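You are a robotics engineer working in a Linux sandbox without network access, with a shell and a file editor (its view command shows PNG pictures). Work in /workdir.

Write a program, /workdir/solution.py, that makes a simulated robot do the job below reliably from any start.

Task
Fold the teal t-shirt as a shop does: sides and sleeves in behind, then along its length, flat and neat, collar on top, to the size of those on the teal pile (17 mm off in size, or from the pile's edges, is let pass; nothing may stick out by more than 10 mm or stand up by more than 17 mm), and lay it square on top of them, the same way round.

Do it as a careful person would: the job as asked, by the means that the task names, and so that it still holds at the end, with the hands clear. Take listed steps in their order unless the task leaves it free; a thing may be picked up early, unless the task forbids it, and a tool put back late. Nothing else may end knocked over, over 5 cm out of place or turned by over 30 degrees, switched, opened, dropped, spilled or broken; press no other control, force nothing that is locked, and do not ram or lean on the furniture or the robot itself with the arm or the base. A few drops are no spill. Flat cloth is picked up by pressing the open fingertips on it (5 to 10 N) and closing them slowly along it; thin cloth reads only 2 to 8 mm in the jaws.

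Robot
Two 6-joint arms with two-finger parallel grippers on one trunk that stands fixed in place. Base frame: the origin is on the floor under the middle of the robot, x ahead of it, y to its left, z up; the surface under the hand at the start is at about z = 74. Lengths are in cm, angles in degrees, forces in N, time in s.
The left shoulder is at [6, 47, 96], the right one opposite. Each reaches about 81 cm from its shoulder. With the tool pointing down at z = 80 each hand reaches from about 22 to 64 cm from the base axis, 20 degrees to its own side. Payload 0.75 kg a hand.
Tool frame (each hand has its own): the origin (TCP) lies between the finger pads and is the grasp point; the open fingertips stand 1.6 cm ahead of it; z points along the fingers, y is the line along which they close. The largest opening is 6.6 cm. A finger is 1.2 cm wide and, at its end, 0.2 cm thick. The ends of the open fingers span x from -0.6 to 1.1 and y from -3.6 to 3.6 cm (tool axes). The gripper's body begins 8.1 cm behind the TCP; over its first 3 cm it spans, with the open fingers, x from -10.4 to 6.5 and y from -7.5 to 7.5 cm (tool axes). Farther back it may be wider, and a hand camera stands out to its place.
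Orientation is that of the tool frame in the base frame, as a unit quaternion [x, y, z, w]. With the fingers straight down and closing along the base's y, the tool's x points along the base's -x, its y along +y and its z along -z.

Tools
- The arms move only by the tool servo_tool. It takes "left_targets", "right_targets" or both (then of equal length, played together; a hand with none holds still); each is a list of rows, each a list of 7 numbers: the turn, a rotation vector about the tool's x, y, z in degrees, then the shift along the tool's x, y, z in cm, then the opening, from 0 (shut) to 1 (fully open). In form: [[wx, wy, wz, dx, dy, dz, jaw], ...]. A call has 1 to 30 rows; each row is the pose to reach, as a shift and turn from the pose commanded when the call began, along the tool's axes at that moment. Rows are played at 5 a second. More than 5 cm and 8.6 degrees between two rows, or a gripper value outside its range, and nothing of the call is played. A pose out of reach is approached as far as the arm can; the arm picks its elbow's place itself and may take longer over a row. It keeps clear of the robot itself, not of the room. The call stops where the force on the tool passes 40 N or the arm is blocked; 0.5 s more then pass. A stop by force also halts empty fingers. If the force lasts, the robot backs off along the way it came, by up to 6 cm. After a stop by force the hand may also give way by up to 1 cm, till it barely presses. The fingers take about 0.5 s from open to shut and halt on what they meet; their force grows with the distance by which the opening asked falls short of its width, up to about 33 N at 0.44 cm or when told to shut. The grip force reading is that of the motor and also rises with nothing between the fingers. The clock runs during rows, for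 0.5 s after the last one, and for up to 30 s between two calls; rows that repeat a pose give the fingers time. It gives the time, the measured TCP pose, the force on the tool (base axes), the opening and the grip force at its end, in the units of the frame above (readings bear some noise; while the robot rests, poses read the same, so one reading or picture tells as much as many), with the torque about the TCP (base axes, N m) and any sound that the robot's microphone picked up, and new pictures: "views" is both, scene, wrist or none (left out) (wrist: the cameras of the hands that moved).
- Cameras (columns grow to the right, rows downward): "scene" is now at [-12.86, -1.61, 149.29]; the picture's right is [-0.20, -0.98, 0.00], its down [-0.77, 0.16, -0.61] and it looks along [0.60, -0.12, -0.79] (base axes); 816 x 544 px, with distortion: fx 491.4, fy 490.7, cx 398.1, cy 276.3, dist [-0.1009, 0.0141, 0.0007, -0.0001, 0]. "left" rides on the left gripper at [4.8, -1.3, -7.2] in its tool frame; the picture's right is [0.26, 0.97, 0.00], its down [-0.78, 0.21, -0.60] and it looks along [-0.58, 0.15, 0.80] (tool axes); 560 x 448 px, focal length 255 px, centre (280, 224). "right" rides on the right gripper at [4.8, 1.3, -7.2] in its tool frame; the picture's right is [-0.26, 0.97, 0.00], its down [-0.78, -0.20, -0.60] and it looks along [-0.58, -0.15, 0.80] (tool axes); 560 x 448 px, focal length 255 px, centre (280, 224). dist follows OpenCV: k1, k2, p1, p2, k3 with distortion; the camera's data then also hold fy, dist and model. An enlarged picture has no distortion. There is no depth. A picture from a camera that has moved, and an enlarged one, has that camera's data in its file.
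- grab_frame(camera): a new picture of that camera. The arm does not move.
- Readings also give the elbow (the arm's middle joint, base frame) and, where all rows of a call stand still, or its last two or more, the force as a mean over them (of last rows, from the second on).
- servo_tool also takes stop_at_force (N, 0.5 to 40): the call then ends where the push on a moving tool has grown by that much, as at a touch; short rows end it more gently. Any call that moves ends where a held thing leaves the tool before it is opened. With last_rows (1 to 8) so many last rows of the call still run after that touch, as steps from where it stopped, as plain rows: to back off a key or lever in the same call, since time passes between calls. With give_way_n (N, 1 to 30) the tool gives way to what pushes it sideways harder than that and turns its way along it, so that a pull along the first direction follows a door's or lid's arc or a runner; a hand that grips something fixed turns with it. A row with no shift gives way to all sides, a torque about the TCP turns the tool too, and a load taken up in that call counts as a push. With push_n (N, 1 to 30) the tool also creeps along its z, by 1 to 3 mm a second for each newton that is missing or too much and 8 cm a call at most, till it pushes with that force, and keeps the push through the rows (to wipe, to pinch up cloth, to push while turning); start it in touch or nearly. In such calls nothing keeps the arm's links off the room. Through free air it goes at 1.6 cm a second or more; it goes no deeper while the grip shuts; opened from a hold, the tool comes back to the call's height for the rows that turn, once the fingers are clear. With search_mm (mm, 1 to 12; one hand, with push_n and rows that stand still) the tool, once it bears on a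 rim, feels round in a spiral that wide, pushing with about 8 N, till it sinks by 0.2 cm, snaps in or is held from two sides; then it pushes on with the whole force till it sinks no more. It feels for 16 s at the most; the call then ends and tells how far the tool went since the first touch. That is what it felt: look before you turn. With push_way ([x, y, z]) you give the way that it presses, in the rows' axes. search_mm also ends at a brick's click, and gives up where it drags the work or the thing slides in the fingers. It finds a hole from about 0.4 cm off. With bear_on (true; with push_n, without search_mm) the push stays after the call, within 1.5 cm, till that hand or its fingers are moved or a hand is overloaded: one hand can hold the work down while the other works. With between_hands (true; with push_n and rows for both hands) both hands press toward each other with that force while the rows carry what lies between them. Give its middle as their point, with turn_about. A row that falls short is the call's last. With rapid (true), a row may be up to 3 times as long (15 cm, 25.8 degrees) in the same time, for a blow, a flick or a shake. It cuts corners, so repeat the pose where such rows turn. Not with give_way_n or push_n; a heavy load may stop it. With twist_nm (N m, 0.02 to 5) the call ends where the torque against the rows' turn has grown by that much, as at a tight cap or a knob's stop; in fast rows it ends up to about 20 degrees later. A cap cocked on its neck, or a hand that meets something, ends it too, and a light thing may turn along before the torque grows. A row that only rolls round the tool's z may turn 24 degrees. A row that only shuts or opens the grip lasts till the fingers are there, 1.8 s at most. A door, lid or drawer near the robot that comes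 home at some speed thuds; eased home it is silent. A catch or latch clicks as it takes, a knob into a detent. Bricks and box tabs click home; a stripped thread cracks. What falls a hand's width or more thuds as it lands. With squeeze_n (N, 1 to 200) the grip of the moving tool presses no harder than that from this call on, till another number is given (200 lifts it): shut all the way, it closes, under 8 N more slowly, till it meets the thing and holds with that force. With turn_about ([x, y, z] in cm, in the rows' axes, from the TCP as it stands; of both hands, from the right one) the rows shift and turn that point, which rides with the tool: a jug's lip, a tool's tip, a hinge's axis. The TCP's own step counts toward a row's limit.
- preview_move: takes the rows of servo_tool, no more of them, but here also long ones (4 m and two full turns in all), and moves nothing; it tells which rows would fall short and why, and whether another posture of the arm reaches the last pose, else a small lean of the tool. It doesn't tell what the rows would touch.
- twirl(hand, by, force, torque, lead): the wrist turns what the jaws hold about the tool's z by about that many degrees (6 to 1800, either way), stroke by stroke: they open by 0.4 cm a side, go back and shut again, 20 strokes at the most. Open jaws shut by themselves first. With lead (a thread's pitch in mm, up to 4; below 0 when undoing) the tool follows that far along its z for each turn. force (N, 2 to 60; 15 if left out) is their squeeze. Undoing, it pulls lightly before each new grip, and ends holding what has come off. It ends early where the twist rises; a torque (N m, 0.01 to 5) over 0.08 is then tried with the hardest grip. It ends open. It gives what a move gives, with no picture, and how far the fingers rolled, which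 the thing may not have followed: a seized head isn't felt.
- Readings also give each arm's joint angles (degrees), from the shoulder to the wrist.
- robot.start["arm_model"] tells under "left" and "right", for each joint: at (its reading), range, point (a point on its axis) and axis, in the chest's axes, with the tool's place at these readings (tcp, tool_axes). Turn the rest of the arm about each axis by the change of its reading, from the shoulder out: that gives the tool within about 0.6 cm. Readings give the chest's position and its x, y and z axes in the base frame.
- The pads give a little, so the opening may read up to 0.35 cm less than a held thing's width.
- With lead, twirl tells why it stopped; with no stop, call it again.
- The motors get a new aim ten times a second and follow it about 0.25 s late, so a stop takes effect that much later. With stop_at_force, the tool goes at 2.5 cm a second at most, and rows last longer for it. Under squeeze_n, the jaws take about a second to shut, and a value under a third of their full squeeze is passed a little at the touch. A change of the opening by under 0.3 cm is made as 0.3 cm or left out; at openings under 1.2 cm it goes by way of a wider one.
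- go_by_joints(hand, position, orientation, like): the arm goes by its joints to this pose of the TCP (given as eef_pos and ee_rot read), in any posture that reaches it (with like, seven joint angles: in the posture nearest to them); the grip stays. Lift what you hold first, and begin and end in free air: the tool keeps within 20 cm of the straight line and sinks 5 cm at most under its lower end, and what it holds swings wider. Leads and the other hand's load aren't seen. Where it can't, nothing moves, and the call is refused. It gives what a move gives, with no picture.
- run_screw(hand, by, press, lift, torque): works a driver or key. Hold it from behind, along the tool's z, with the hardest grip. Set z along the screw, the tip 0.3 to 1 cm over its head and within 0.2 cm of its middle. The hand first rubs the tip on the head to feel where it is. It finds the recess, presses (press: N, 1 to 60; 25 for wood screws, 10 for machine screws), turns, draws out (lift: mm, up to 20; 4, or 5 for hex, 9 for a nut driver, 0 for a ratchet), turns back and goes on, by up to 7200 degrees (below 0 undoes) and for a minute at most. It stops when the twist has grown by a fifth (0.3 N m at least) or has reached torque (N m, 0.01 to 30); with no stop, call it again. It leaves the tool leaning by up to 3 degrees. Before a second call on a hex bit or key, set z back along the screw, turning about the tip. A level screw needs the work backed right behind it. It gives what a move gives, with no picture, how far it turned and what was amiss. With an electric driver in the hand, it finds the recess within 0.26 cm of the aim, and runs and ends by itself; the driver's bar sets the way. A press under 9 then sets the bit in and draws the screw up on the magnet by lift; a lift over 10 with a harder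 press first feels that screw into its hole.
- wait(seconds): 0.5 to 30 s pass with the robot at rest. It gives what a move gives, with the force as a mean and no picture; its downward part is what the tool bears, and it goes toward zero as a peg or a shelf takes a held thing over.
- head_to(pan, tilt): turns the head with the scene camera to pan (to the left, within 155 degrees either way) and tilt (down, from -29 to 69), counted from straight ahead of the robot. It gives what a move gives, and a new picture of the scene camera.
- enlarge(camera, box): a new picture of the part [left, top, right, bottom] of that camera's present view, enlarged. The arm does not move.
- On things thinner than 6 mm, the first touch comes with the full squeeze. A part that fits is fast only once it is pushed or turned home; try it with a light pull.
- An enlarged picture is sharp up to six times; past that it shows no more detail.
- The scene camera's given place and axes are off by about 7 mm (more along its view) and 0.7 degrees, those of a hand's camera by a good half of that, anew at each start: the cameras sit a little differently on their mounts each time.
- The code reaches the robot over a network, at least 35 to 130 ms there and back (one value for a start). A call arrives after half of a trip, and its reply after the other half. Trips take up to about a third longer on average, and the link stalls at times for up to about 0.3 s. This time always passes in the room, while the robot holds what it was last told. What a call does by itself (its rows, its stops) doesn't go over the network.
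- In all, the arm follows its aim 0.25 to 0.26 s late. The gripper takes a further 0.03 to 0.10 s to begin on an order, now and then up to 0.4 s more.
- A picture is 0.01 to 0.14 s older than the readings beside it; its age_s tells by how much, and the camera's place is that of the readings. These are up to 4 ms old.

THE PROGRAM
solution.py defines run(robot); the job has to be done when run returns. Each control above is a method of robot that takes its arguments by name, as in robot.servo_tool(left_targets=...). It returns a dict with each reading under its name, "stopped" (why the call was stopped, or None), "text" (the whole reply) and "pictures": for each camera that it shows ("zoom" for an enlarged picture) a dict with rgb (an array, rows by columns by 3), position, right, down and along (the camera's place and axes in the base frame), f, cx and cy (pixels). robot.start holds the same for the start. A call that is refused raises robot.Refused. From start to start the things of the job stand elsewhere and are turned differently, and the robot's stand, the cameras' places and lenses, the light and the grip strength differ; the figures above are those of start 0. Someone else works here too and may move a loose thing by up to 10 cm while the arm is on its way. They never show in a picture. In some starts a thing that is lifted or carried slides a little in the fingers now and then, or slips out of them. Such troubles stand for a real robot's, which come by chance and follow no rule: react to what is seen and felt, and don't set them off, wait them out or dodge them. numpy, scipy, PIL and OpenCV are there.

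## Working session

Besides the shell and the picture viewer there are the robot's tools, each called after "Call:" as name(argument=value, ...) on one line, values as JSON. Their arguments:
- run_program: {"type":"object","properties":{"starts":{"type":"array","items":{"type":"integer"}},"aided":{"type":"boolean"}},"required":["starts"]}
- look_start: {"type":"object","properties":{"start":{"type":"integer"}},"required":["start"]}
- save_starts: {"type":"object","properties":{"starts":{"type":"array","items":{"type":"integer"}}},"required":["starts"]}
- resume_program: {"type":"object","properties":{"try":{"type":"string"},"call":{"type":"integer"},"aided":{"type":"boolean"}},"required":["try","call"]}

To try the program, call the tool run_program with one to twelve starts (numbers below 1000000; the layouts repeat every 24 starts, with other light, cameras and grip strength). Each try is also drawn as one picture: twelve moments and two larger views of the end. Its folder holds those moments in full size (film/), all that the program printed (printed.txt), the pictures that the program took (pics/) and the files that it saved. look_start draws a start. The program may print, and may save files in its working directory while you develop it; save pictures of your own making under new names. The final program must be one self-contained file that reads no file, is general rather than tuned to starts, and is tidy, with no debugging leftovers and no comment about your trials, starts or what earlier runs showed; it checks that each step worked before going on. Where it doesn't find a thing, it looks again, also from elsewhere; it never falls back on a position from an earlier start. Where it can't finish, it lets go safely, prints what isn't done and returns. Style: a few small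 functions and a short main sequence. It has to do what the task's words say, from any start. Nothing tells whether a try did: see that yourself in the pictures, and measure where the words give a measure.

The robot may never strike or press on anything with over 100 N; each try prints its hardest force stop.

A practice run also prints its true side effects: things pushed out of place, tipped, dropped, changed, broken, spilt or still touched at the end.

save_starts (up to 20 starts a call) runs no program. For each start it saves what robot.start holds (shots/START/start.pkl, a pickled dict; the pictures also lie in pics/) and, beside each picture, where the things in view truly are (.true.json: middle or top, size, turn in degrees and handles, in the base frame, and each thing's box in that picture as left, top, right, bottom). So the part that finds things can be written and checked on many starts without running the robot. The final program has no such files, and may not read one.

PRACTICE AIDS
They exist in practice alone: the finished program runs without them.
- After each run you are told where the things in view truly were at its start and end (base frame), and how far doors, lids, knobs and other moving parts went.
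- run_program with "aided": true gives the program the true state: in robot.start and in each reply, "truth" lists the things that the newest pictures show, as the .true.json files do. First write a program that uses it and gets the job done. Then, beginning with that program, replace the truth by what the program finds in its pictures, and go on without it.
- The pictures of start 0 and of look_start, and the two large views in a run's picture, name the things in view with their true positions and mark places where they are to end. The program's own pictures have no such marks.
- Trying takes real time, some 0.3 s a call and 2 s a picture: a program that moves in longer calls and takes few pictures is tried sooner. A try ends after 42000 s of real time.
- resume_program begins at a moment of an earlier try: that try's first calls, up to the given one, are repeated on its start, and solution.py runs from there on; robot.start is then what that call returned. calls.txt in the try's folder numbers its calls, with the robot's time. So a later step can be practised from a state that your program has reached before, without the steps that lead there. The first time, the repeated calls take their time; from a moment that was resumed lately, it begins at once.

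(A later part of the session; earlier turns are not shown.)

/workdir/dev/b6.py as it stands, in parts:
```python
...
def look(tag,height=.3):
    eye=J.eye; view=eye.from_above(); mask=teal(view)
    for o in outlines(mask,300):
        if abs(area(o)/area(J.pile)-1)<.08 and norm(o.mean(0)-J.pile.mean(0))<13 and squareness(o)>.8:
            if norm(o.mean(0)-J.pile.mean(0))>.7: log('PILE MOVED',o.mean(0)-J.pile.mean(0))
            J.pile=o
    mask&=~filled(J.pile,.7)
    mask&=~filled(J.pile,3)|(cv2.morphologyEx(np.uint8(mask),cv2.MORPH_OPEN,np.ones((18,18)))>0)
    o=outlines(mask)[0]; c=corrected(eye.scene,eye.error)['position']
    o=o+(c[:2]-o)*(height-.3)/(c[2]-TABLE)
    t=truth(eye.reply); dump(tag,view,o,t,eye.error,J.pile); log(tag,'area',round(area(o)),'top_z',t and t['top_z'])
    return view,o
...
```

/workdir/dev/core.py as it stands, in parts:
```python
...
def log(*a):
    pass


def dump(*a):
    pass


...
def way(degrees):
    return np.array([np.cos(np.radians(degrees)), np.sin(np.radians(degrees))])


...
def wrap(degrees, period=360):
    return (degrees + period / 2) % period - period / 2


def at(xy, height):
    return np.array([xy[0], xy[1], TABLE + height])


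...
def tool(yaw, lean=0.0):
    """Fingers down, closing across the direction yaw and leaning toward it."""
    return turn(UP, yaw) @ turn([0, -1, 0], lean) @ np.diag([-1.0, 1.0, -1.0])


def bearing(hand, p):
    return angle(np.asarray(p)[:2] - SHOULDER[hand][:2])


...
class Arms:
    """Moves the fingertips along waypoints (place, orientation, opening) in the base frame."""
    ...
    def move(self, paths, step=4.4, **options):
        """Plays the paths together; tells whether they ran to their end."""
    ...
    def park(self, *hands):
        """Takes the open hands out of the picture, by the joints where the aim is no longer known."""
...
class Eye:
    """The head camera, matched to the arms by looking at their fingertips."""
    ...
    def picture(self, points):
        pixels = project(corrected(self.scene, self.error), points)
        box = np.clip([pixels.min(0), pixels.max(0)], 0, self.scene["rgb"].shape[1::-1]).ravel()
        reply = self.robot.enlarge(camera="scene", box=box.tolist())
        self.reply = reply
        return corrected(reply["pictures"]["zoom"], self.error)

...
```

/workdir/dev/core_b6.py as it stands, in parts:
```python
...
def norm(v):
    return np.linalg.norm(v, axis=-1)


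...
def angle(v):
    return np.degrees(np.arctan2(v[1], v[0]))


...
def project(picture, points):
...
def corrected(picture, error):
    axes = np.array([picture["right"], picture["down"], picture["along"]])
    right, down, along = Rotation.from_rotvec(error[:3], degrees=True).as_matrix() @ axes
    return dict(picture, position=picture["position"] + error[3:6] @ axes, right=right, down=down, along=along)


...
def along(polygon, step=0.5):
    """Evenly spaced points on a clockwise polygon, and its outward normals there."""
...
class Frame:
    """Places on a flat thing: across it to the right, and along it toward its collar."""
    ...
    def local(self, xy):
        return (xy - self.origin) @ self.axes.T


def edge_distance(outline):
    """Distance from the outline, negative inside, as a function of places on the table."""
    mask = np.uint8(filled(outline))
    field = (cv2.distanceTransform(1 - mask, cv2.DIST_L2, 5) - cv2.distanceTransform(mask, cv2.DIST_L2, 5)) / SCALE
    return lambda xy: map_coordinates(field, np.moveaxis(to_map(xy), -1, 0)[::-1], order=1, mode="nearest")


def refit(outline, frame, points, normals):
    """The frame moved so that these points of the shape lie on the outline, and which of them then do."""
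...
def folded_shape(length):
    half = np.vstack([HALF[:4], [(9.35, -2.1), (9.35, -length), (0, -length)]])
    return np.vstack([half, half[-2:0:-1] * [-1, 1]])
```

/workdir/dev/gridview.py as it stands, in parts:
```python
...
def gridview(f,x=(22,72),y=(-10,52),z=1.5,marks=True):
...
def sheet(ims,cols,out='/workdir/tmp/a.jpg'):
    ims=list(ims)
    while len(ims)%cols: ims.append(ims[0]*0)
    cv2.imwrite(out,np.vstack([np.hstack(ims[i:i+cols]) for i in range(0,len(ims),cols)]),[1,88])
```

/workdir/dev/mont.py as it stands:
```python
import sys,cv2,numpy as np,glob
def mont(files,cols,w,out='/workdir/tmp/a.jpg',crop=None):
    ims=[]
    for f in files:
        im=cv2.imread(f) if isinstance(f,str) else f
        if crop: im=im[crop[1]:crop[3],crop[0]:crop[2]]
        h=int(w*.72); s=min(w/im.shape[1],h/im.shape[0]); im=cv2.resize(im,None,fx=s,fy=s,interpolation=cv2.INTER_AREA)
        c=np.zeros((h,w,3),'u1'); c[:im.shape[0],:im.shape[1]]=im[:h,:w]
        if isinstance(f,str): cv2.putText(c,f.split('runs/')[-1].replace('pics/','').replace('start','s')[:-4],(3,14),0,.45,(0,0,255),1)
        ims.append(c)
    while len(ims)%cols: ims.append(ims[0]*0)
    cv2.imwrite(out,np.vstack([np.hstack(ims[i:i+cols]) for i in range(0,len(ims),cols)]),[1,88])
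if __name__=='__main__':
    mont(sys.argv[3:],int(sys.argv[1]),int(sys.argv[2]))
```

Call:
run_program(starts=[0], aided=true)

```text
start 0: the program crashed; ended at 4 s after 3 calls; force stops 0; side effects: none; picture: runs/016_start0/film.png
truly, at the start (base frame, cm): teal t-shirt middle [38.5, -2.7, 76.2], its own corners (two of the hem, then the upper outer ends) [[32.9, -3.0, 74.3], [39.1, -2.3, 74.2], [39.3, -9.7, 74.1], [38.6, 9.6, 74.1]], the middle of its top edge [44.0, -1.1, 74.2], 22% lying open; folded teal t-shirt middle [39.9, -35.2, 77.1], turned -103.0 degrees; folded teal t-shirt middle [40.9, -35.3, 75.0], turned -106.0 degrees
truly, at the end (base frame, cm): teal t-shirt middle [38.5, -2.7, 76.2], its own corners (two of the hem, then the upper outer ends) [[32.9, -3.0, 74.3], [39.1, -2.3, 74.2], [39.3, -9.7, 74.1], [38.6, 9.6, 74.1]], the middle of its top edge [44.0, -1.1, 74.2], 22% lying open; brown carton right bottom flap middle [22.7, 85.0, 74.5], turned to -0.0 degrees (shut 90.0, open 0.0); brown carton right wall middle [31.5, 85.0, 74.5], turned to 2.0 degrees (shut 90.0, open 0.0); brown carton back bottom flap middle [22.3, 88.0, 75.1], turned to 0.0 degrees (shut 90.0, open 0.0)
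truly, parts that move: brown carton right bottom flap turns from 90 (shut) to 0 (open) degrees: -0 at the start, -0 to -0 on the way, -0 at the end; brown carton right wall turns from 90 (shut) to 0 (open) degrees: 2 at the start, 2 to 2 on the way, 2 at the end; brown carton back bottom flap turns from 90 (shut) to 0 (open) degrees: 0 at the start, 0 to 0 on the way, 0 at the end
Traceback (most recent call last):
  File "solution.py", line 10, in run
    ts=show(robot,'start'); log(ts[-1]); t=ts[-1]; c=np.array(t['centre'][:2]); h=t['yaw']+90
                                ~~^^^^
IndexError: list index out of range
```

```bash
cd /workdir; cut -c1-330 runs/016_start0/log.txt
```

```text
  t=2.2 | l [24. 64. 38.] e[-0.4 -0.3 -0.7] lean0 F[-3 -1 -3] o6.59 g0 | r [ 24. -64.  38.] e[-0.1  0.4 -0.1] lean0 F[-2  3 -4] o6.59 g0
[13] start []
```

```bash
cd /workdir; cat > solution.py <<'E'
import sys; sys.path.insert(0,'/workdir/dev')
from hooks import *
from core import *
from hooks import log, dump
def piles(rep): return sorted([t for t in rep.get('truth',[]) if 'folded' in t['name']],key=lambda t:t['centre'][2])
def show(eye,c,tag):
    p=eye.picture([at(c+[a,b],z) for a in(-16,16) for b in(-18,18) for z in (0,6)]); ts=piles(eye.reply); log(tag,[(t['centre'],t['yaw']) for t in ts],[t['name'] for t in eye.reply['truth']]); dump(tag,p['rgb']); return ts
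def run(robot):
    arms=Arms(robot); arms.park('left','right'); eye=Eye(robot)
    t=piles(robot.start)[-1]; log(t); c=np.array(t['centre'][:2]); h=t['yaw']+90; show(eye,c,'start')
    for d,half,dist in ((h-90,9.45,10),(h+90,9.45,10)):
        a=c-(half+3)*way(d); b=c+(dist-half)*way(d)
        R=tool(d if abs(wrap(d-bearing('right',a)))<150 else d+180)
        arms.move({'right':[(at(a,15),R,1),(at(a,1.3),R,1)]},step=6)
        arms.move({'right':[(at(b,1.3),R,1)]},step=2.5,views='both')
        arms.move({'right':[(at(b-2*way(d),1.3),R,1),(at(b-2*way(d),14),R,1)]}); arms.park('right')
        c=c+dist*way(d); ts=show(eye,c,'pushed')
        if ts: c=np.array(ts[-1]['centre'][:2])
E
```

```text
(no output)
```

Call:
run_program(starts=[0], aided=true)

```text
start 0: the program ran to its end; ended at 21 s after 13 calls; force stops 0; side effects: none; picture: runs/017_start0/film.png
truly, at the start (base frame, cm): teal t-shirt middle [38.5, -2.7, 76.2], its own corners (two of the hem, then the upper outer ends) [[32.9, -3.0, 74.3], [39.1, -2.3, 74.2], [39.3, -9.7, 74.1], [38.6, 9.6, 74.1]], the middle of its top edge [44.0, -1.1, 74.2], 22% lying open; folded teal t-shirt middle [39.9, -35.2, 77.1], turned -103.0 degrees; folded teal t-shirt middle [40.9, -35.3, 75.0], turned -106.0 degrees
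truly, at the end (base frame, cm): teal t-shirt middle [38.5, -2.7, 76.2], its own corners (two of the hem, then the upper outer ends) [[32.9, -3.0, 74.3], [39.1, -2.3, 74.2], [39.3, -9.7, 74.1], [38.6, 9.6, 74.1]], the middle of its top edge [44.0, -1.1, 74.2], 22% lying open; brown carton right bottom flap middle [22.7, 85.0, 74.5], turned to -0.0 degrees (shut 90.0, open 0.0); brown carton right wall middle [31.5, 85.0, 74.5], turned to 2.0 degrees (shut 90.0, open 0.0)
truly, parts that move: brown carton right bottom flap turns from 90 (shut) to 0 (open) degrees: -0 at the start, -0 to -0 on the way, -0 at the end; brown carton right wall turns from 90 (shut) to 0 (open) degrees: 2 at the start, 2 to 2 on the way, 2 at the end; brown carton back bottom flap turns from 90 (shut) to 0 (open) degrees: 0 at the start, 0 to 0 on the way, 0 at the end
```

```bash
cd /workdir; cut -c1-400 runs/017_start0/log.txt
```

```text
  t=2.2 | l [24. 64. 38.] e[-0.4 -0.3 -0.7] lean0 F[-3 -1 -3] o6.59 g0 | r [ 24. -64.  38.] e[-0.1  0.4 -0.1] lean0 F[-2  3 -4] o6.59 g0
[12] {'name': 'folded teal t-shirt', 'centre': [39.9, -35.2, 77.1], 'size': [18.9, 22.9, 2.1], 'yaw': -103.0, 'tilt': 0, 'foot_top_z': [76.1, 78.2]}
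[13] start [] ['teal t-shirt', 'brown carton right bottom flap', 'brown carton right wall', 'brown carton back bottom flap']
[13] dump 01_start
  t=6.7 | r [ 42.7 -23.1   1.3] e[0.2 0.3 0.6] lean0 F[1 0 1] o6.59 g0
  t=8.5 | r [ 39.8 -35.7   1.3] e[-0.1  0.6 -0.4] lean0 F[4 4 0] o6.59 g0
  t=9.9 | r [ 40.2 -33.8  14. ] e[-0.6 -0.1 -1. ] lean0 F[ 0  0 -2] o6.59 g0
  t=11.8 | r [ 24. -64.  38.] e[ 0.2  0.1 -0.7] lean0 F[-2  2 -4] o6.59 g0
[39] pushed [([38.5, -45.1, 75.0], -107.0), ([37.3, -45.4, 77.1], -105.0)] ['teal t-shirt', 'folded teal t-shirt', 'brown carton right bottom flap', 'folded teal t-shirt', 'brown carton right wall']
[39] dump 02_pushed
  t=15.1 | r [ 34.5 -57.5   1.3] e[0.3 0.2 0.5] lean0 F[ 2 -1  2] o6.59 g0
  t=16.9 | r [ 37.4 -44.9   1.3] e[-0.1  0.1  0.2] lean0 F[-4 -1  0] o6.59 g0
  t=18.3 | r [ 37.  -46.8  14. ] e[-0.7  0.2 -0.9] lean0 F[ 0  1 -3] o6.59 g0
  t=20.7 | r [ 24. -64.  38.] e[-0.2  0.1 -0.3] lean0 F[-2  3 -4] o6.59 g0
[73] pushed [] ['teal t-shirt', 'brown carton right bottom flap', 'brown carton right wall']
[73] dump 03_pushed
```

```bash
cd /workdir; python3 dev/mont.py 3 600 runs/017_start0/0[123]_*.png runs/017_start0/pics/*_scene.png | head; ls runs/017_start0/pics
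```

```text
000_left.json
000_left.png
000_right.json
000_right.png
000_scene.json
000_scene.png
002_scene.json
002_scene.png
003_zoom.json
003_zoom.png
005_right.json
005_right.png
005_scene.json
005_scene.png
008_zoom.json
008_zoom.png
011_right.json
011_right.png
011_scene.json
011_scene.png
014_zoom.json
014_zoom.png
```

View /workdir/tmp/a.jpg

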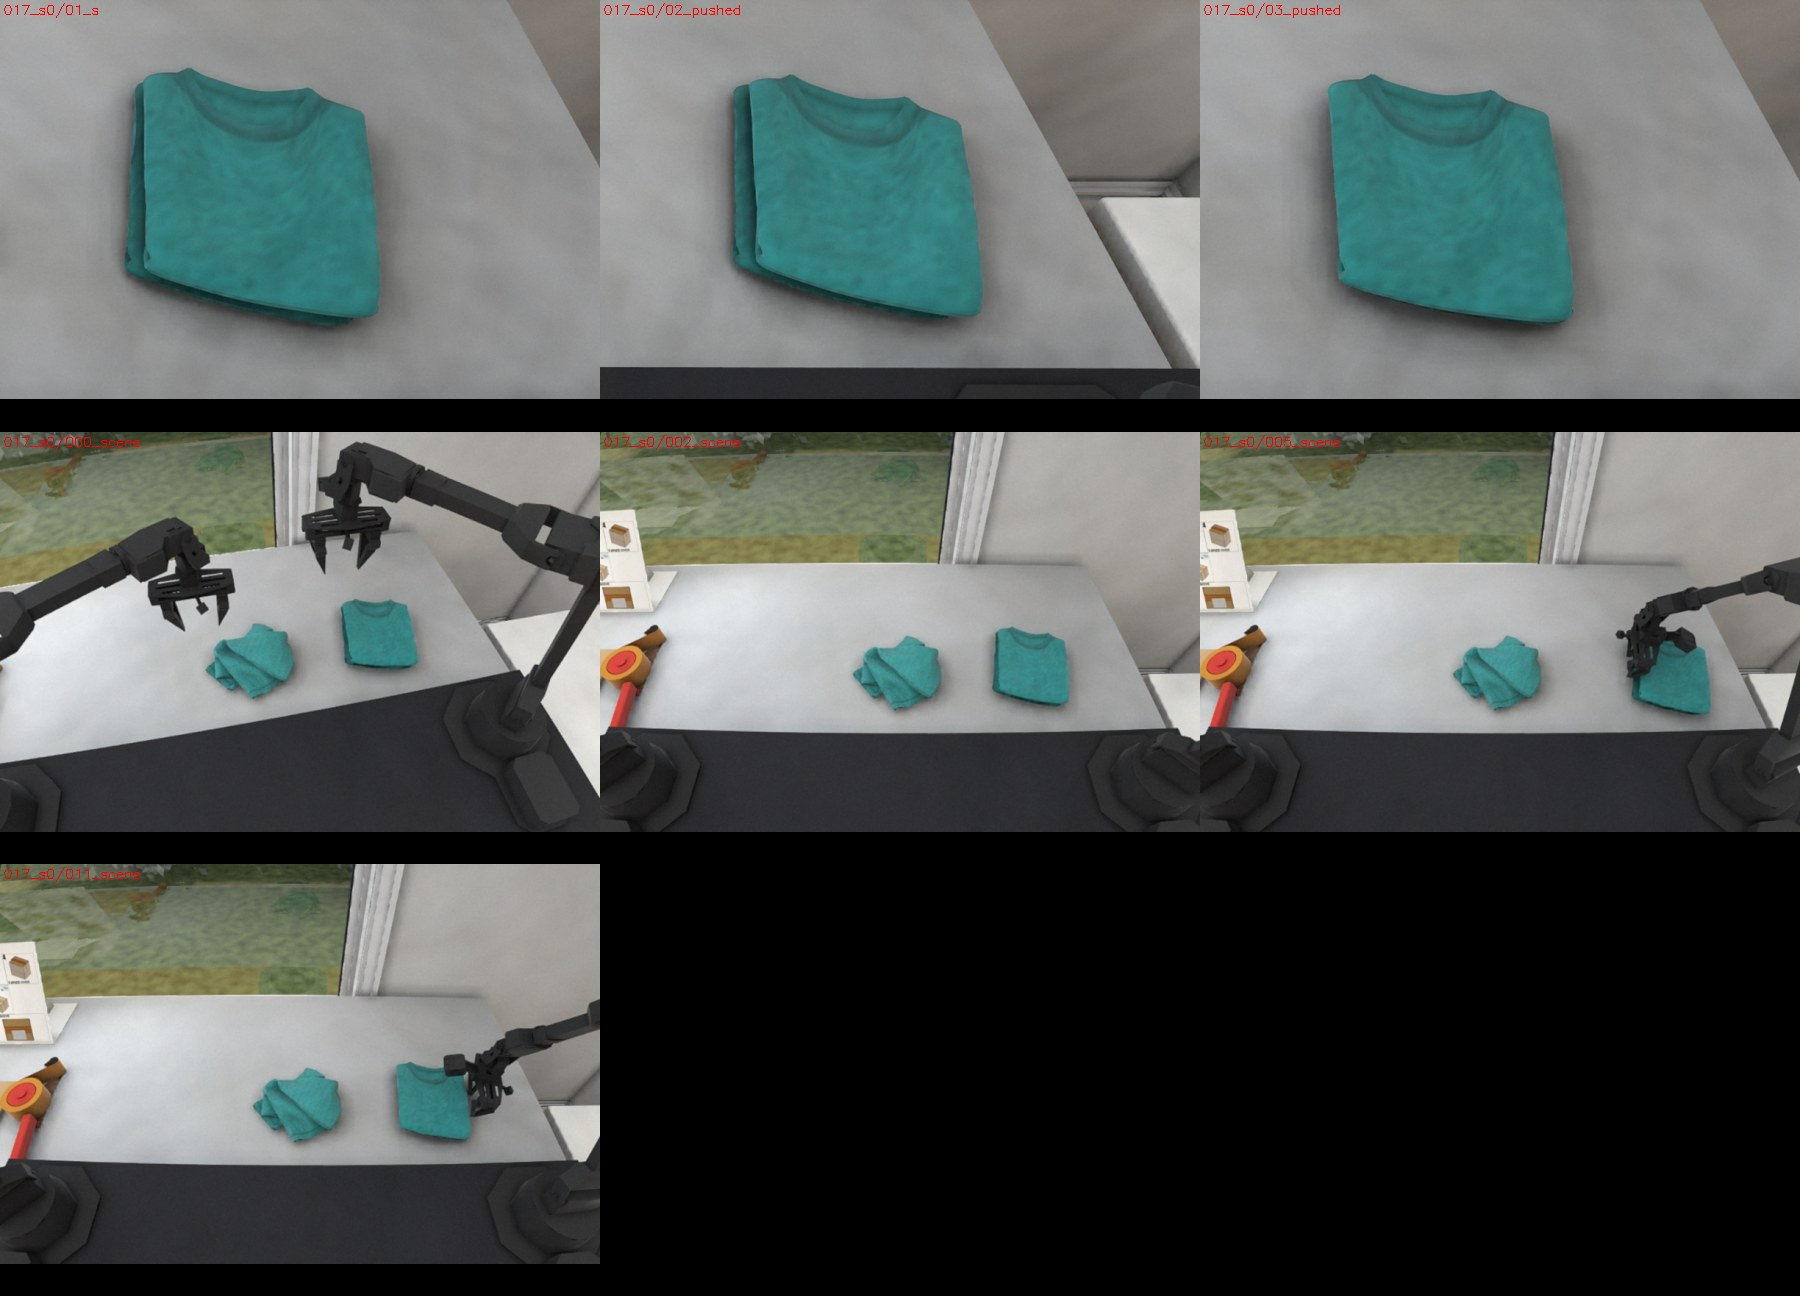

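```bash
cd /workdir
cat > tmp/c1.py <<'E'
import glob,pickle,numpy as np,sys
sys.path.insert(0,'/workdir/dev'); from core import *
np.set_printoptions(suppress=True,precision=0,linewidth=200)
N=['H0','H1','T2','T3','N']
def tr(f):
    for t in pickle.load(open(f,'rb')):
        if isinstance(t,dict) and 'own_corners' in t: return t
        if isinstance(t,list):
            for u in t:
                if isinstance(u,dict) and 'own_corners' in u: return u
def near(t,p):
    c=np.array(t['own_corners']+[t['neck']])[:,:2]; d=norm(c-p); k=np.argsort(d)[:2]; return '/'.join(f'{N[i]}:{d[i]:.0f}' for i in k)
for d in sorted(glob.glob('runs/01[35]_start*')):
    s=d[5:]+' '
    f=glob.glob(d+'/*_start.pkl')[0]; t=tr(f); o=pickle.load(open(f,'rb'))[0]; c=np.array(t['own_corners'])[:,:2]
    s+=f"heap{o.mean(0)} rot {angle(c[3]-c[2]):4.0f} p1 {near(t,o[norm(o-SHOULDER['left'][:2]).argmin()]):12s}"
    for f in sorted(glob.glob(d+'/*_cigar.pkl')+glob.glob(d+'/*_held.pkl'))[:4]:
        t=tr(f); o=pickle.load(open(f,'rb'))[0]; a=np.array([30,4] if 'cigar' in f else [49,50]); tail=o[norm(o-a).argmax()]
        s+=f" | {f.split('_')[-1][0]} hand {near(t,a):11s} tail {near(t,tail):11s} {norm(tail-a):.0f}"
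    print(s)
E
python3 tmp/c1.py
```

```text
013_start36 heap[44. -5.] rot  111 p1 T3:1/H1:13   | c hand T3:3/H0:6   tail T2:2/N:14   34 | h hand T2:1/N:21   tail H0:1/T3:7   50
013_start37 heap[51.  7.] rot  101 p1 T3:8/H0:9    | c hand T3:7/H0:9   tail T2:1/N:18   37 | h hand T2:1/N:21   tail H0:1/T3:7   48
013_start38 heap[45.  0.] rot  131 p1 T3:1/H1:12   | c hand T3:7/H0:13  tail H1:2/N:10   34 | h hand H1:1/H0:20  tail T3:0/N:14   50
013_start39 heap[56.  7.] rot  137 p1 T3:1/H1:12   | c hand T3:6/H0:9   tail T2:1/N:14   35 | h hand T2:2/N:17   tail H0:0/T3:9   50
013_start40 heap[44.  7.] rot  111 p1 T3:1/H1:12   | c hand T3:6/H0:12  tail T2:2/N:16   37 | h hand T2:1/N:24   tail H0:1/T3:11  48
013_start41 heap[48. 14.] rot  105 p1 T3:8/H0:9    | c hand H0:5/H1:5   tail T2:1/N:22   38 | h hand T2:2/N:22   tail H0:2/T3:6   47 | h hand H0:1/H1:24  tail N:8/T2:8    43
013_start42 heap[47. 14.] rot  127 p1 T3:2/H1:12   | c hand T3:7/H0:10  tail T2:1/N:15   35 | h hand T2:1/N:22   tail H0:0/T3:13  50
013_start43 heap[52.  8.] rot  124 p1 T3:1/H1:13   | c hand T3:2/H0:9   tail T2:2/N:14   36 | h hand T2:1/N:20   tail H0:1/T3:6   50
013_start44 heap[ 47. -10.] rot  117 p1 T3:1/H1:13   | c hand H0:9/T3:9   tail T2:2/N:14   35 | h hand T2:1/N:15   tail H0:1/T3:13  51
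013_start45 heap[46. -3.] rot  116 p1 T3:1/H1:12   | c hand T3:2/H0:9   tail T2:2/N:14   36 | h hand T2:1/N:20   tail H0:0/T3:12  49
013_start46 heap[40.  9.] rot  104 p1 T3:3/H1:12   | c hand H0:13/T3:13 tail N:3/T2:7    28 | h hand N:0/T2:18   tail H1:4/H0:6   40 | h hand H1:1/H0:14  tail N:5/T2:15   39
013_start47 heap[48.  7.] rot  105 p1 T3:2/H1:12   | c hand T3:2/H0:15  tail T2:4/H1:13  35 | h hand T2:1/N:15   tail H0:1/T3:8   46 | h hand H0:2/H1:9   tail T2:5/N:11   43
015_start50 heap[44. 14.] rot   90 p1 H0:8/T3:8    | c hand T3:7/H0:7   tail T2:1/N:17   38 | h hand T2:2/N:21   tail H0:1/T3:8   48
015_start51 heap[48. -2.] rot  135 p1 T3:1/H1:12   | c hand H0:11/T3:12 tail T2:1/N:16   35 | h hand T2:2/N:21   tail H0:1/T3:12  49
015_start52 heap[43. -2.] rot  119 p1 T3:1/H1:13   | c hand H0:10/T3:11 tail T2:2/N:15   35 | h hand T2:1/N:15   tail H0:1/T3:13  48
015_start53 heap[52.  0.] rot  121 p1 T3:2/H1:12   | c hand T3:2/H0:7   tail T2:3/H1:9   37 | h hand T2:1/N:24   tail T3:1/H0:4   43 | h hand H1:2/H0:25  tail T3:1/T2:11  42 | h hand T2:3/N:24   tail T3:1/H0:14  48
015_start54 heap[48. 11.] rot   98 p1 T3:8/H0:9    | c hand H0:6/T3:7   tail T2:1/H1:9   39 | h hand T2:1/N:24   tail H0:1/T3:14  46
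015_start55 heap[46. -9.] rot  120 p1 T3:1/H1:13   | c hand T3:2/H0:7   tail T2:1/N:15   34 | h hand T2:2/N:22   tail H0:1/T3:8   48
015_start56 heap[47. -3.] rot   94 p1 T3:8/H0:9    | c hand T3:7/H0:9   tail T2:1/N:18   37 | h hand T2:1/N:22   tail H0:1/T3:11  49
015_start57 heap[57.  7.] rot  119 p1 T3:2/H1:12   | c hand T3:2/H0:10  tail T2:2/H1:16  36 | h hand T2:2/N:21   tail H0:1/H1:13  47
015_start58 heap[49. 15.] rot  125 p1 T3:1/H1:13   | c hand T3:1/H0:13  tail H1:3/T2:6   36 | h hand H1:1/T2:3   tail T3:1/H0:16  41 | h hand H0:2/H1:28  tail N:5/T2:12   46 | h hand T3:2/N:24   tail H1:0/T2:11  45
015_start59 heap[49. -7.] rot  104 p1 T3:1/H1:12   | c hand T3:3/N:23   tail T2:2/H1:10  47 | h hand T2:2/H1:11  tail T3:1/H0:9   45
015_start60 heap[44. -5.] rot  111 p1 T3:1/H1:13   | c hand T3:2/H0:7   tail T2:2/N:17   35 | h hand T2:2/N:20   tail H0:1/T3:9   49
015_start61 heap[51.  7.] rot  101 p1 T3:8/H0:9    | c hand H0:5/H1:6   tail T2:1/N:21   35 | h hand T2:2/N:22   tail H0:1/T3:6   47
```

```bash
cd /workdir; cat > tmp/v2.py <<'E'
import sys,glob; sys.path.insert(0,'/workdir/dev')
from gridview import *
ims=[]
for s in (50,53,59,57,60,54):
    for t in ('_start','_cigar','_held','_diag'):
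        f=sorted(glob.glob(f'runs/015_start{s}/[0-9][0-9]{t}.png'))
        ims.append(gridview(f[0],x=(20,72),y=(-18,56),z=.62) if f else ims[0]*0)
sheet(ims,4)
E
python3 tmp/v2.py
```

```text
(no output)
```

View /workdir/tmp/a.jpg

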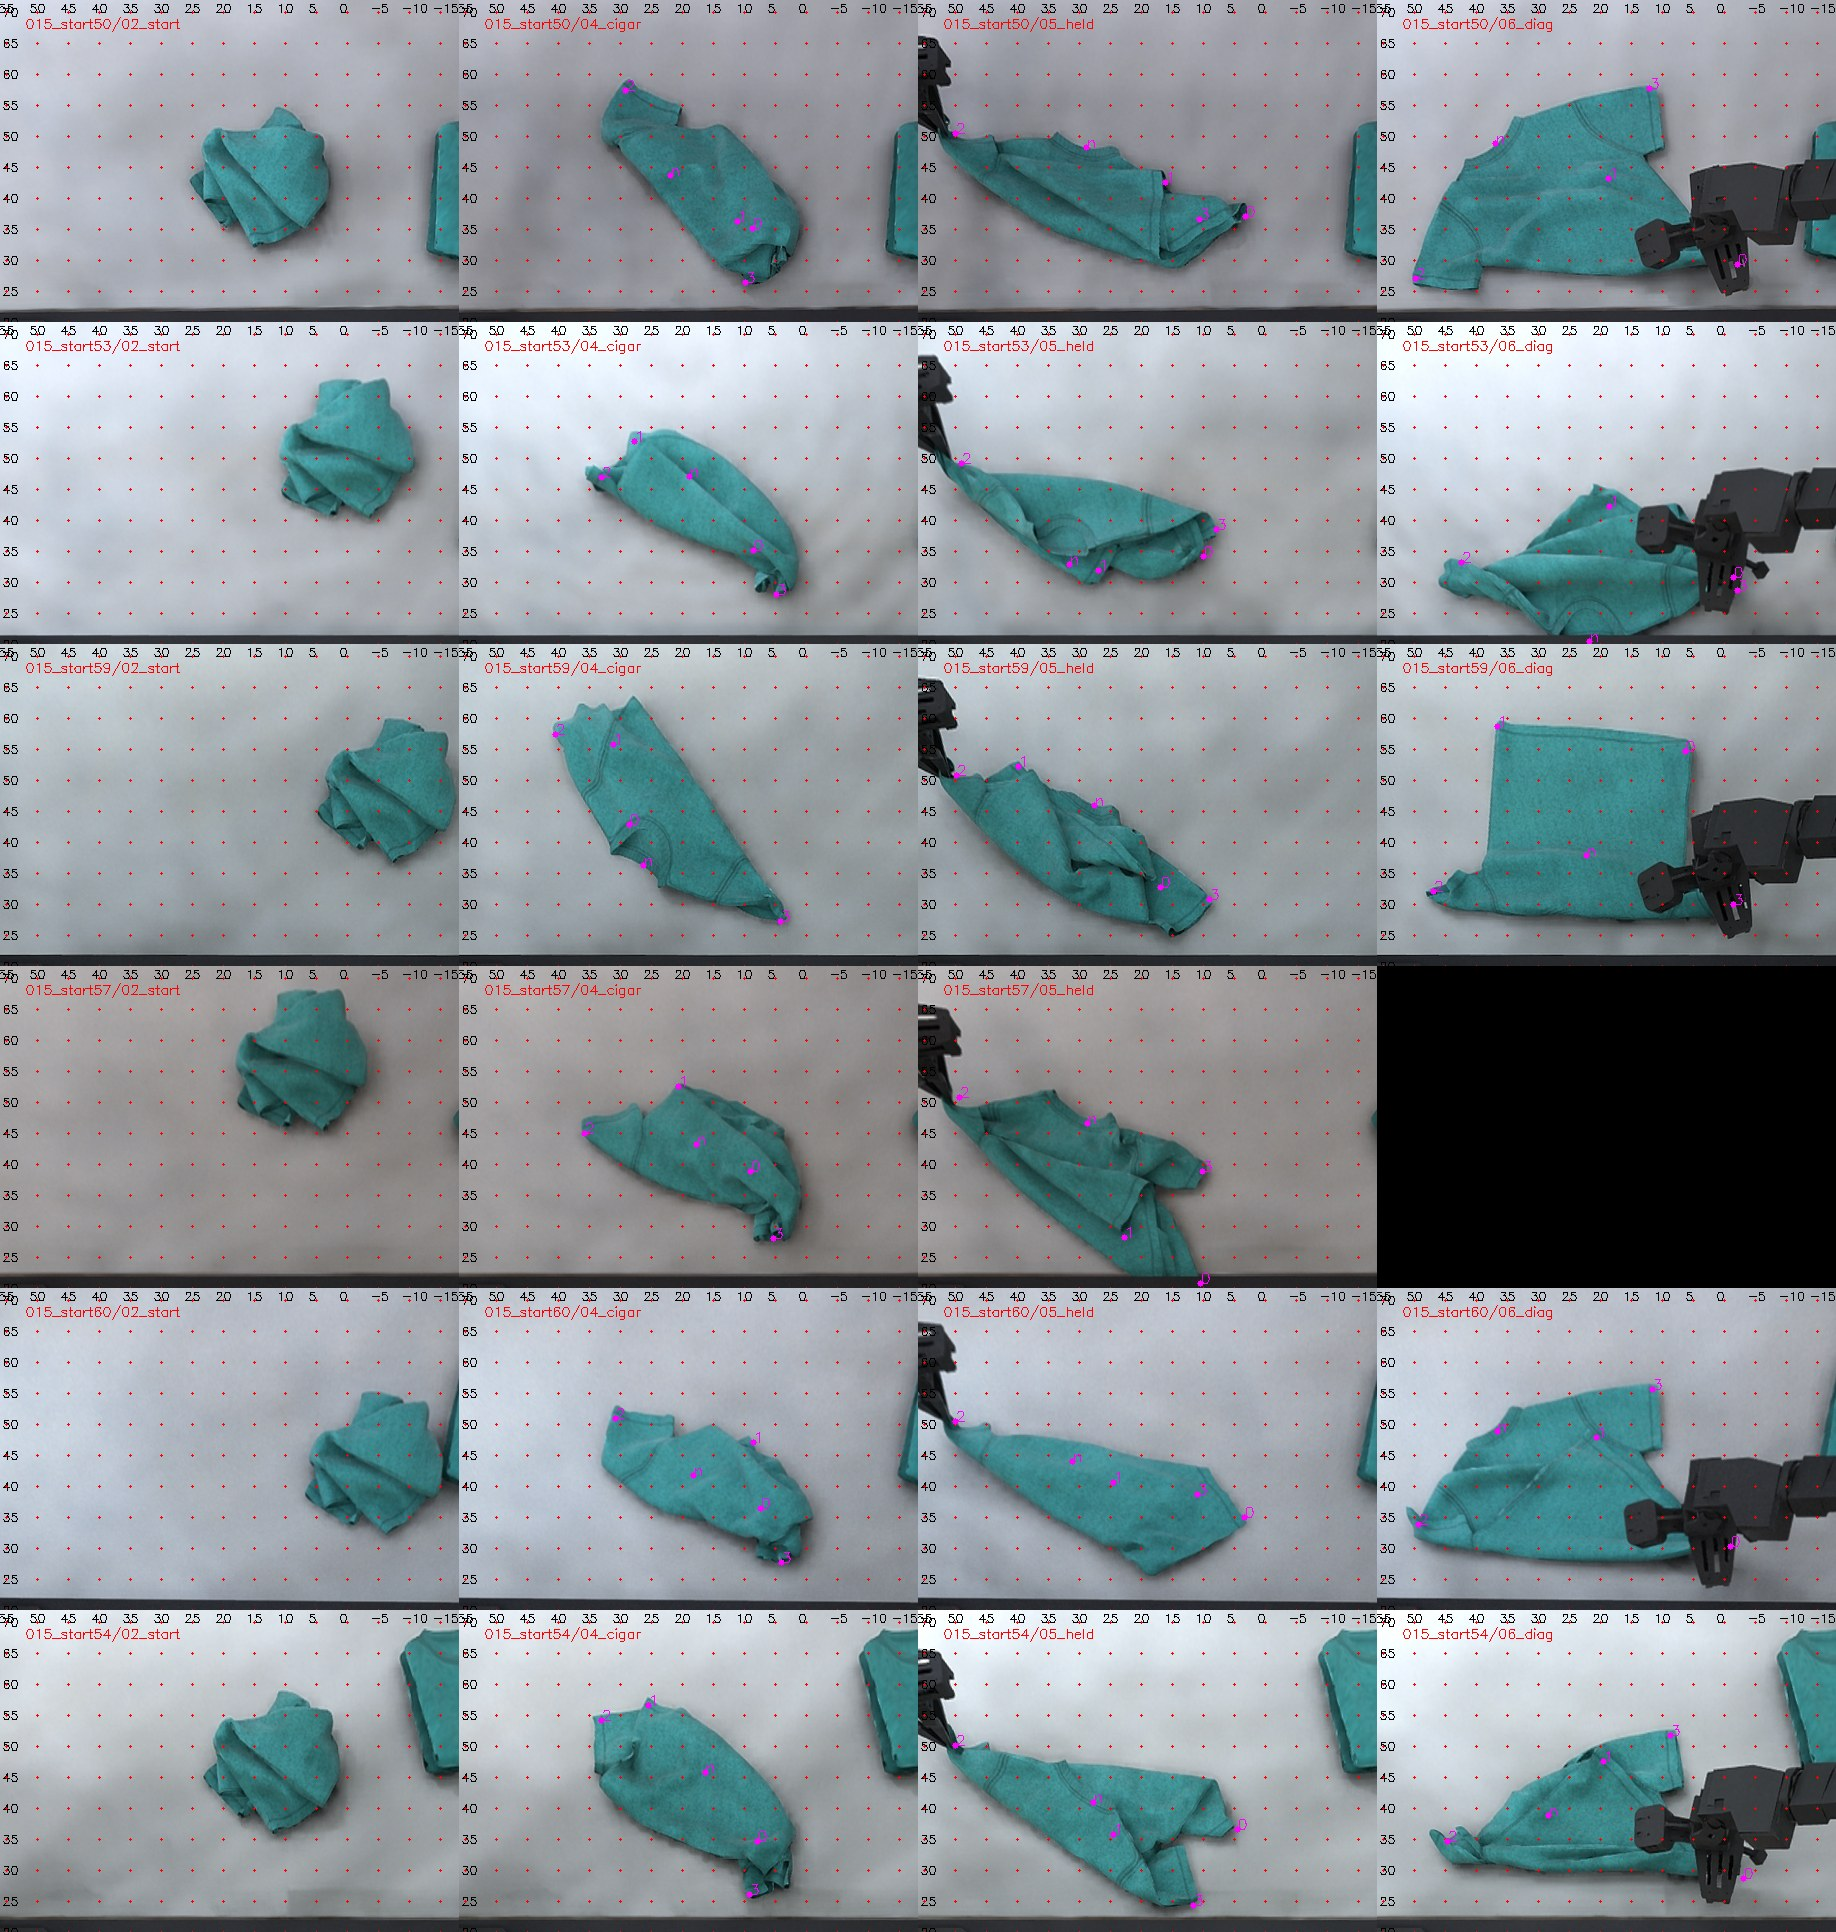

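```bash
cd /workdir; cat > tmp/p1.py <<'E'
import glob,pickle,numpy as np,sys,re,json
sys.path.insert(0,'/workdir/dev'); from core import *
from gridview import sheet
np.set_printoptions(suppress=True,precision=2,linewidth=200)
ims=[]
for d in sorted(glob.glob('runs/015_start*'))[:8]:
    f=glob.glob(d+'/*_z_pile.pkl')[0]; pic,_=pickle.load(open(f,'rb')); rgb=cv2.imread(f[:-3]+'png')
    m=re.search(r'pile \[(.*)\] (.*)',open(d+'/log.txt').read()); c=np.array(eval(m[1]))[:2]; h=float(m[2])
    F=Frame(c,h); g=np.stack(np.meshgrid(np.arange(-14,14,1/16),np.arange(15,-15,-1/16)),-1); xy=F.origin+g@F.axes
    px=project(pic,np.dstack([xy,np.full(xy.shape[:2],78.2)])).astype('f4'); im=cv2.remap(rgb,px[...,0],px[...,1],1)
    S=folded_shape(22.9)+[0,11.45]; cv2.polylines(im,[np.int32((S*[1,-1]+[14,15])*16)],True,(0,0,255),1); cv2.putText(im,d[-2:],(5,20),0,.6,(0,0,255)); ims.append(im)
sheet(ims,4)
E
python3 tmp/p1.py
```

```text
(no output)
```

View /workdir/tmp/a.jpg

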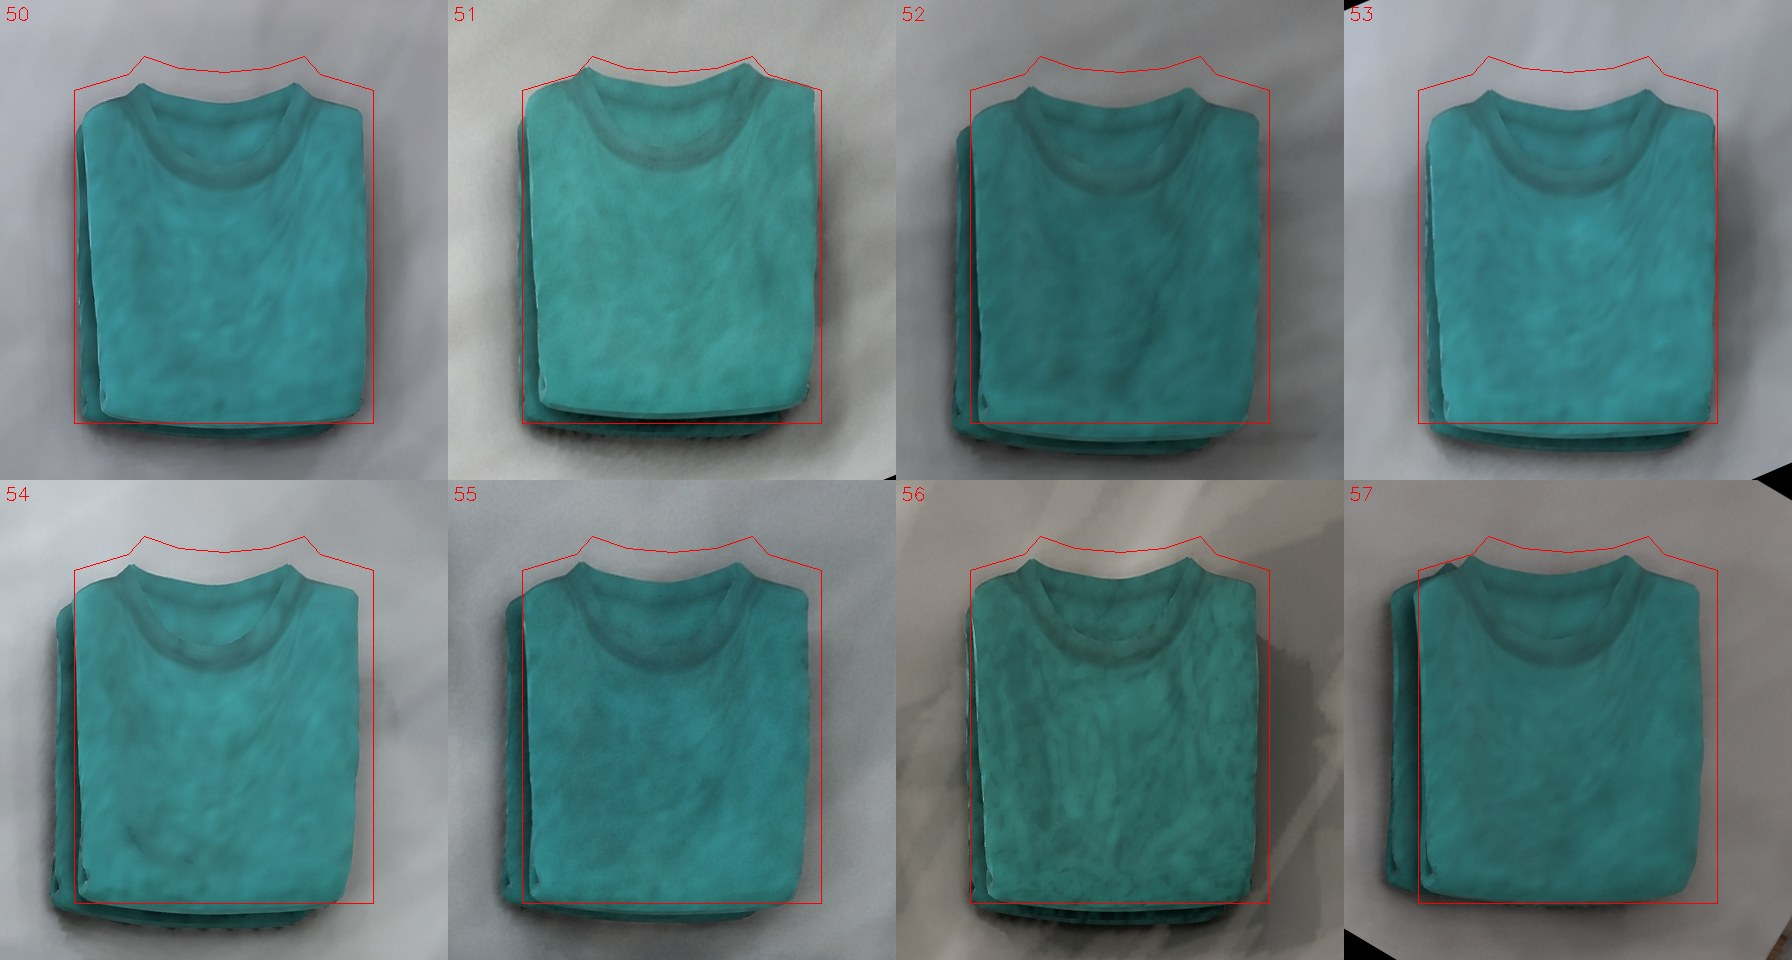

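```bash
cd /workdir; cat > tmp/p2.py <<'E'
import glob,pickle,numpy as np,sys,re,json
sys.path.insert(0,'/workdir/dev'); from core import *
np.set_printoptions(suppress=True,precision=2,linewidth=200)
def mirrored(half): return np.vstack([half, half[-2:0:-1] * [-1, 1]])
PACKET=mirrored(np.array([(0,-1.15),(2.8,-.75),(4.95,0),(5.8,-.9),(8.85,-1.9),(9.0,-21.8),(0,-21.8)]))
PE,PN=along(PACKET,.25)
def pile_pose(outline,cam):
    c,_,a=cv2.minAreaRect(np.float32(outline)); fits=[]
    for h in a+np.arange(4)*90:
        F=Frame(c,h); l=F.local(outline); F=Frame(F(0,l[:,1].max()),h)
        seen=(PE[:,1]>-2)|((np.sum((F(PE)-cam[:2])*(PN@F.axes),1)>-12)&(PE[:,1]>-20))
        F,_=refit(outline,F,PE[seen],PN[seen]); top=PE[PE[:,1]>-2]
        fits.append((np.abs(edge_distance(outline)(F(top))).mean(),F))
    fits.sort(key=lambda f:f[0]); return fits[0][1],[round(f[0],2) for f in fits]
E=[]
for d in sorted(glob.glob('runs/01[35]_start*')):
    o,pile,tr,scene,err,tr0=pickle.load(open(glob.glob(d+'/*_start.pkl')[0],'rb'))
    m=re.search(r'pile \[(.*)\] (.*)',open(d+'/log.txt').read()); c=np.array(eval(m[1]))[:2]; h=float(m[2])
    cam=corrected(scene,err)['position']; p=pile+(cam[:2]-pile)*(3.0-.3)/(cam[2]-TABLE)
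    F,q=pile_pose(p,cam); T=Frame(c+11.45*way(h),h); e=[*T.local(F.origin),wrap(F.heading-h)]; E.append(e)
    t=[t for t in tr if 'own_corners' in t][0]
    print(d[-2:],c,h,np.array(e),q)
E=np.array(E); print(E.mean(0),E.std(0))
E
python3 tmp/p2.py
```

```text
Traceback (most recent call last):
  File "/workdir/tmp/p2.py", line 18, in <module>
    m=re.search(r'pile \[(.*)\] (.*)',open(d+'/log.txt').read()); c=np.array(eval(m[1]))[:2]; h=float(m[2])
                                                                                  ~^^^
TypeError: 'NoneType' object is not subscriptable
```

```bash
cd /workdir; python3 - <<'E'
import re
s=open('tmp/p2.py').read()
s=s.replace("""    m=re.search(r'pile \\[(.*)\\] (.*)',open(d+'/log.txt').read()); c=np.array(eval(m[1]))[:2]; h=float(m[2])
""","""    ts=[t for t in (tr or [])+(tr0 or []) if 'folded' in t['name']]
    m=re.search(r'pile \\[(.*)\\] (.*)',open(d+'/log.txt').read())
    if m: c=np.array(eval(m[1]))[:2]; h=float(m[2])
    elif ts: t=max(ts,key=lambda t:t['centre'][2]); c=np.array(t['centre'][:2]); h=t['yaw']+90
    else: print(d,'none'); continue
""").replace("    t=[t for t in tr if 'own_corners' in t][0]\n","")
open('tmp/p2.py','w').write(s)
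E
python3 tmp/p2.py
```

```text
runs/013_start36 none
runs/013_start37 none
runs/013_start38 none
runs/013_start39 none
runs/013_start40 none
runs/013_start41 none
runs/013_start42 none
runs/013_start43 none
runs/013_start44 none
45 [ 42.4 -45.6] -28.0 [ 0.45 -1.19 -1.04] [np.float32(0.18), np.float32(0.33), np.float32(0.35), np.float32(0.36)]
runs/013_start46 none
runs/013_start47 none
50 [ 39.5 -22.3] -6.0 [-0.09 -0.54  0.58] [np.float32(0.13), np.float32(0.33), np.float32(0.35), np.float32(0.38)]
51 [ 48.8 -42.9] -21.0 [-0.08  0.84  0.21] [np.float32(0.23), np.float32(0.31), np.float32(0.34), np.float32(0.35)]
52 [ 46.4 -31.4] 1.0 [ 0.51 -0.73 -0.67] [np.float32(0.24), np.float32(0.33), np.float32(0.38), np.float32(0.43)]
53 [ 41.8 -29.6] -23.0 [ 0.1  -0.86  0.35] [np.float32(0.17), np.float32(0.33), np.float32(0.36), np.float32(0.36)]
54 [ 56.6 -19.7] 14.0 [ 0.26 -0.43 -0.94] [np.float32(0.25), np.float32(0.34), np.float32(0.37), np.float32(0.45)]
55 [ 37.  -35.1] 3.0 [ 0.47 -0.57 -0.99] [np.float32(0.23), np.float32(0.37), np.float32(0.37), np.float32(0.41)]
56 [ 40.5 -30.1] -18.0 [-0.39 -0.22  0.17] [np.float32(0.17), np.float32(0.33), np.float32(0.35), np.float32(0.38)]
57 [ 43.  -29.7] 31.0 [ 0.34 -0.51 -0.43] [np.float32(0.25), np.float32(0.34), np.float32(0.36), np.float32(0.38)]
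58 [ 52.2 -20.1] -14.0 [-0.27 -0.99  0.35] [np.float32(0.17), np.float32(0.33), np.float32(0.34), np.float32(0.36)]
59 [ 39.5 -34.3] 26.0 [ 0.26 -0.59 -0.24] [np.float32(0.26), np.float32(0.33), np.float32(0.36), np.float32(0.37)]
60 [ 49.  -25.5] -12.0 [ 0.03 -0.84 -0.17] [np.float32(0.18), np.float32(0.34), np.float32(0.36), np.float32(0.38)]
61 [ 55.5 -23.8] -12.0 [-0.32 -0.51 -0.44] [np.float32(0.18), np.float32(0.34), np.float32(0.36), np.float32(0.38)]
[ 0.1  -0.55 -0.25] [0.3  0.47 0.53]
```

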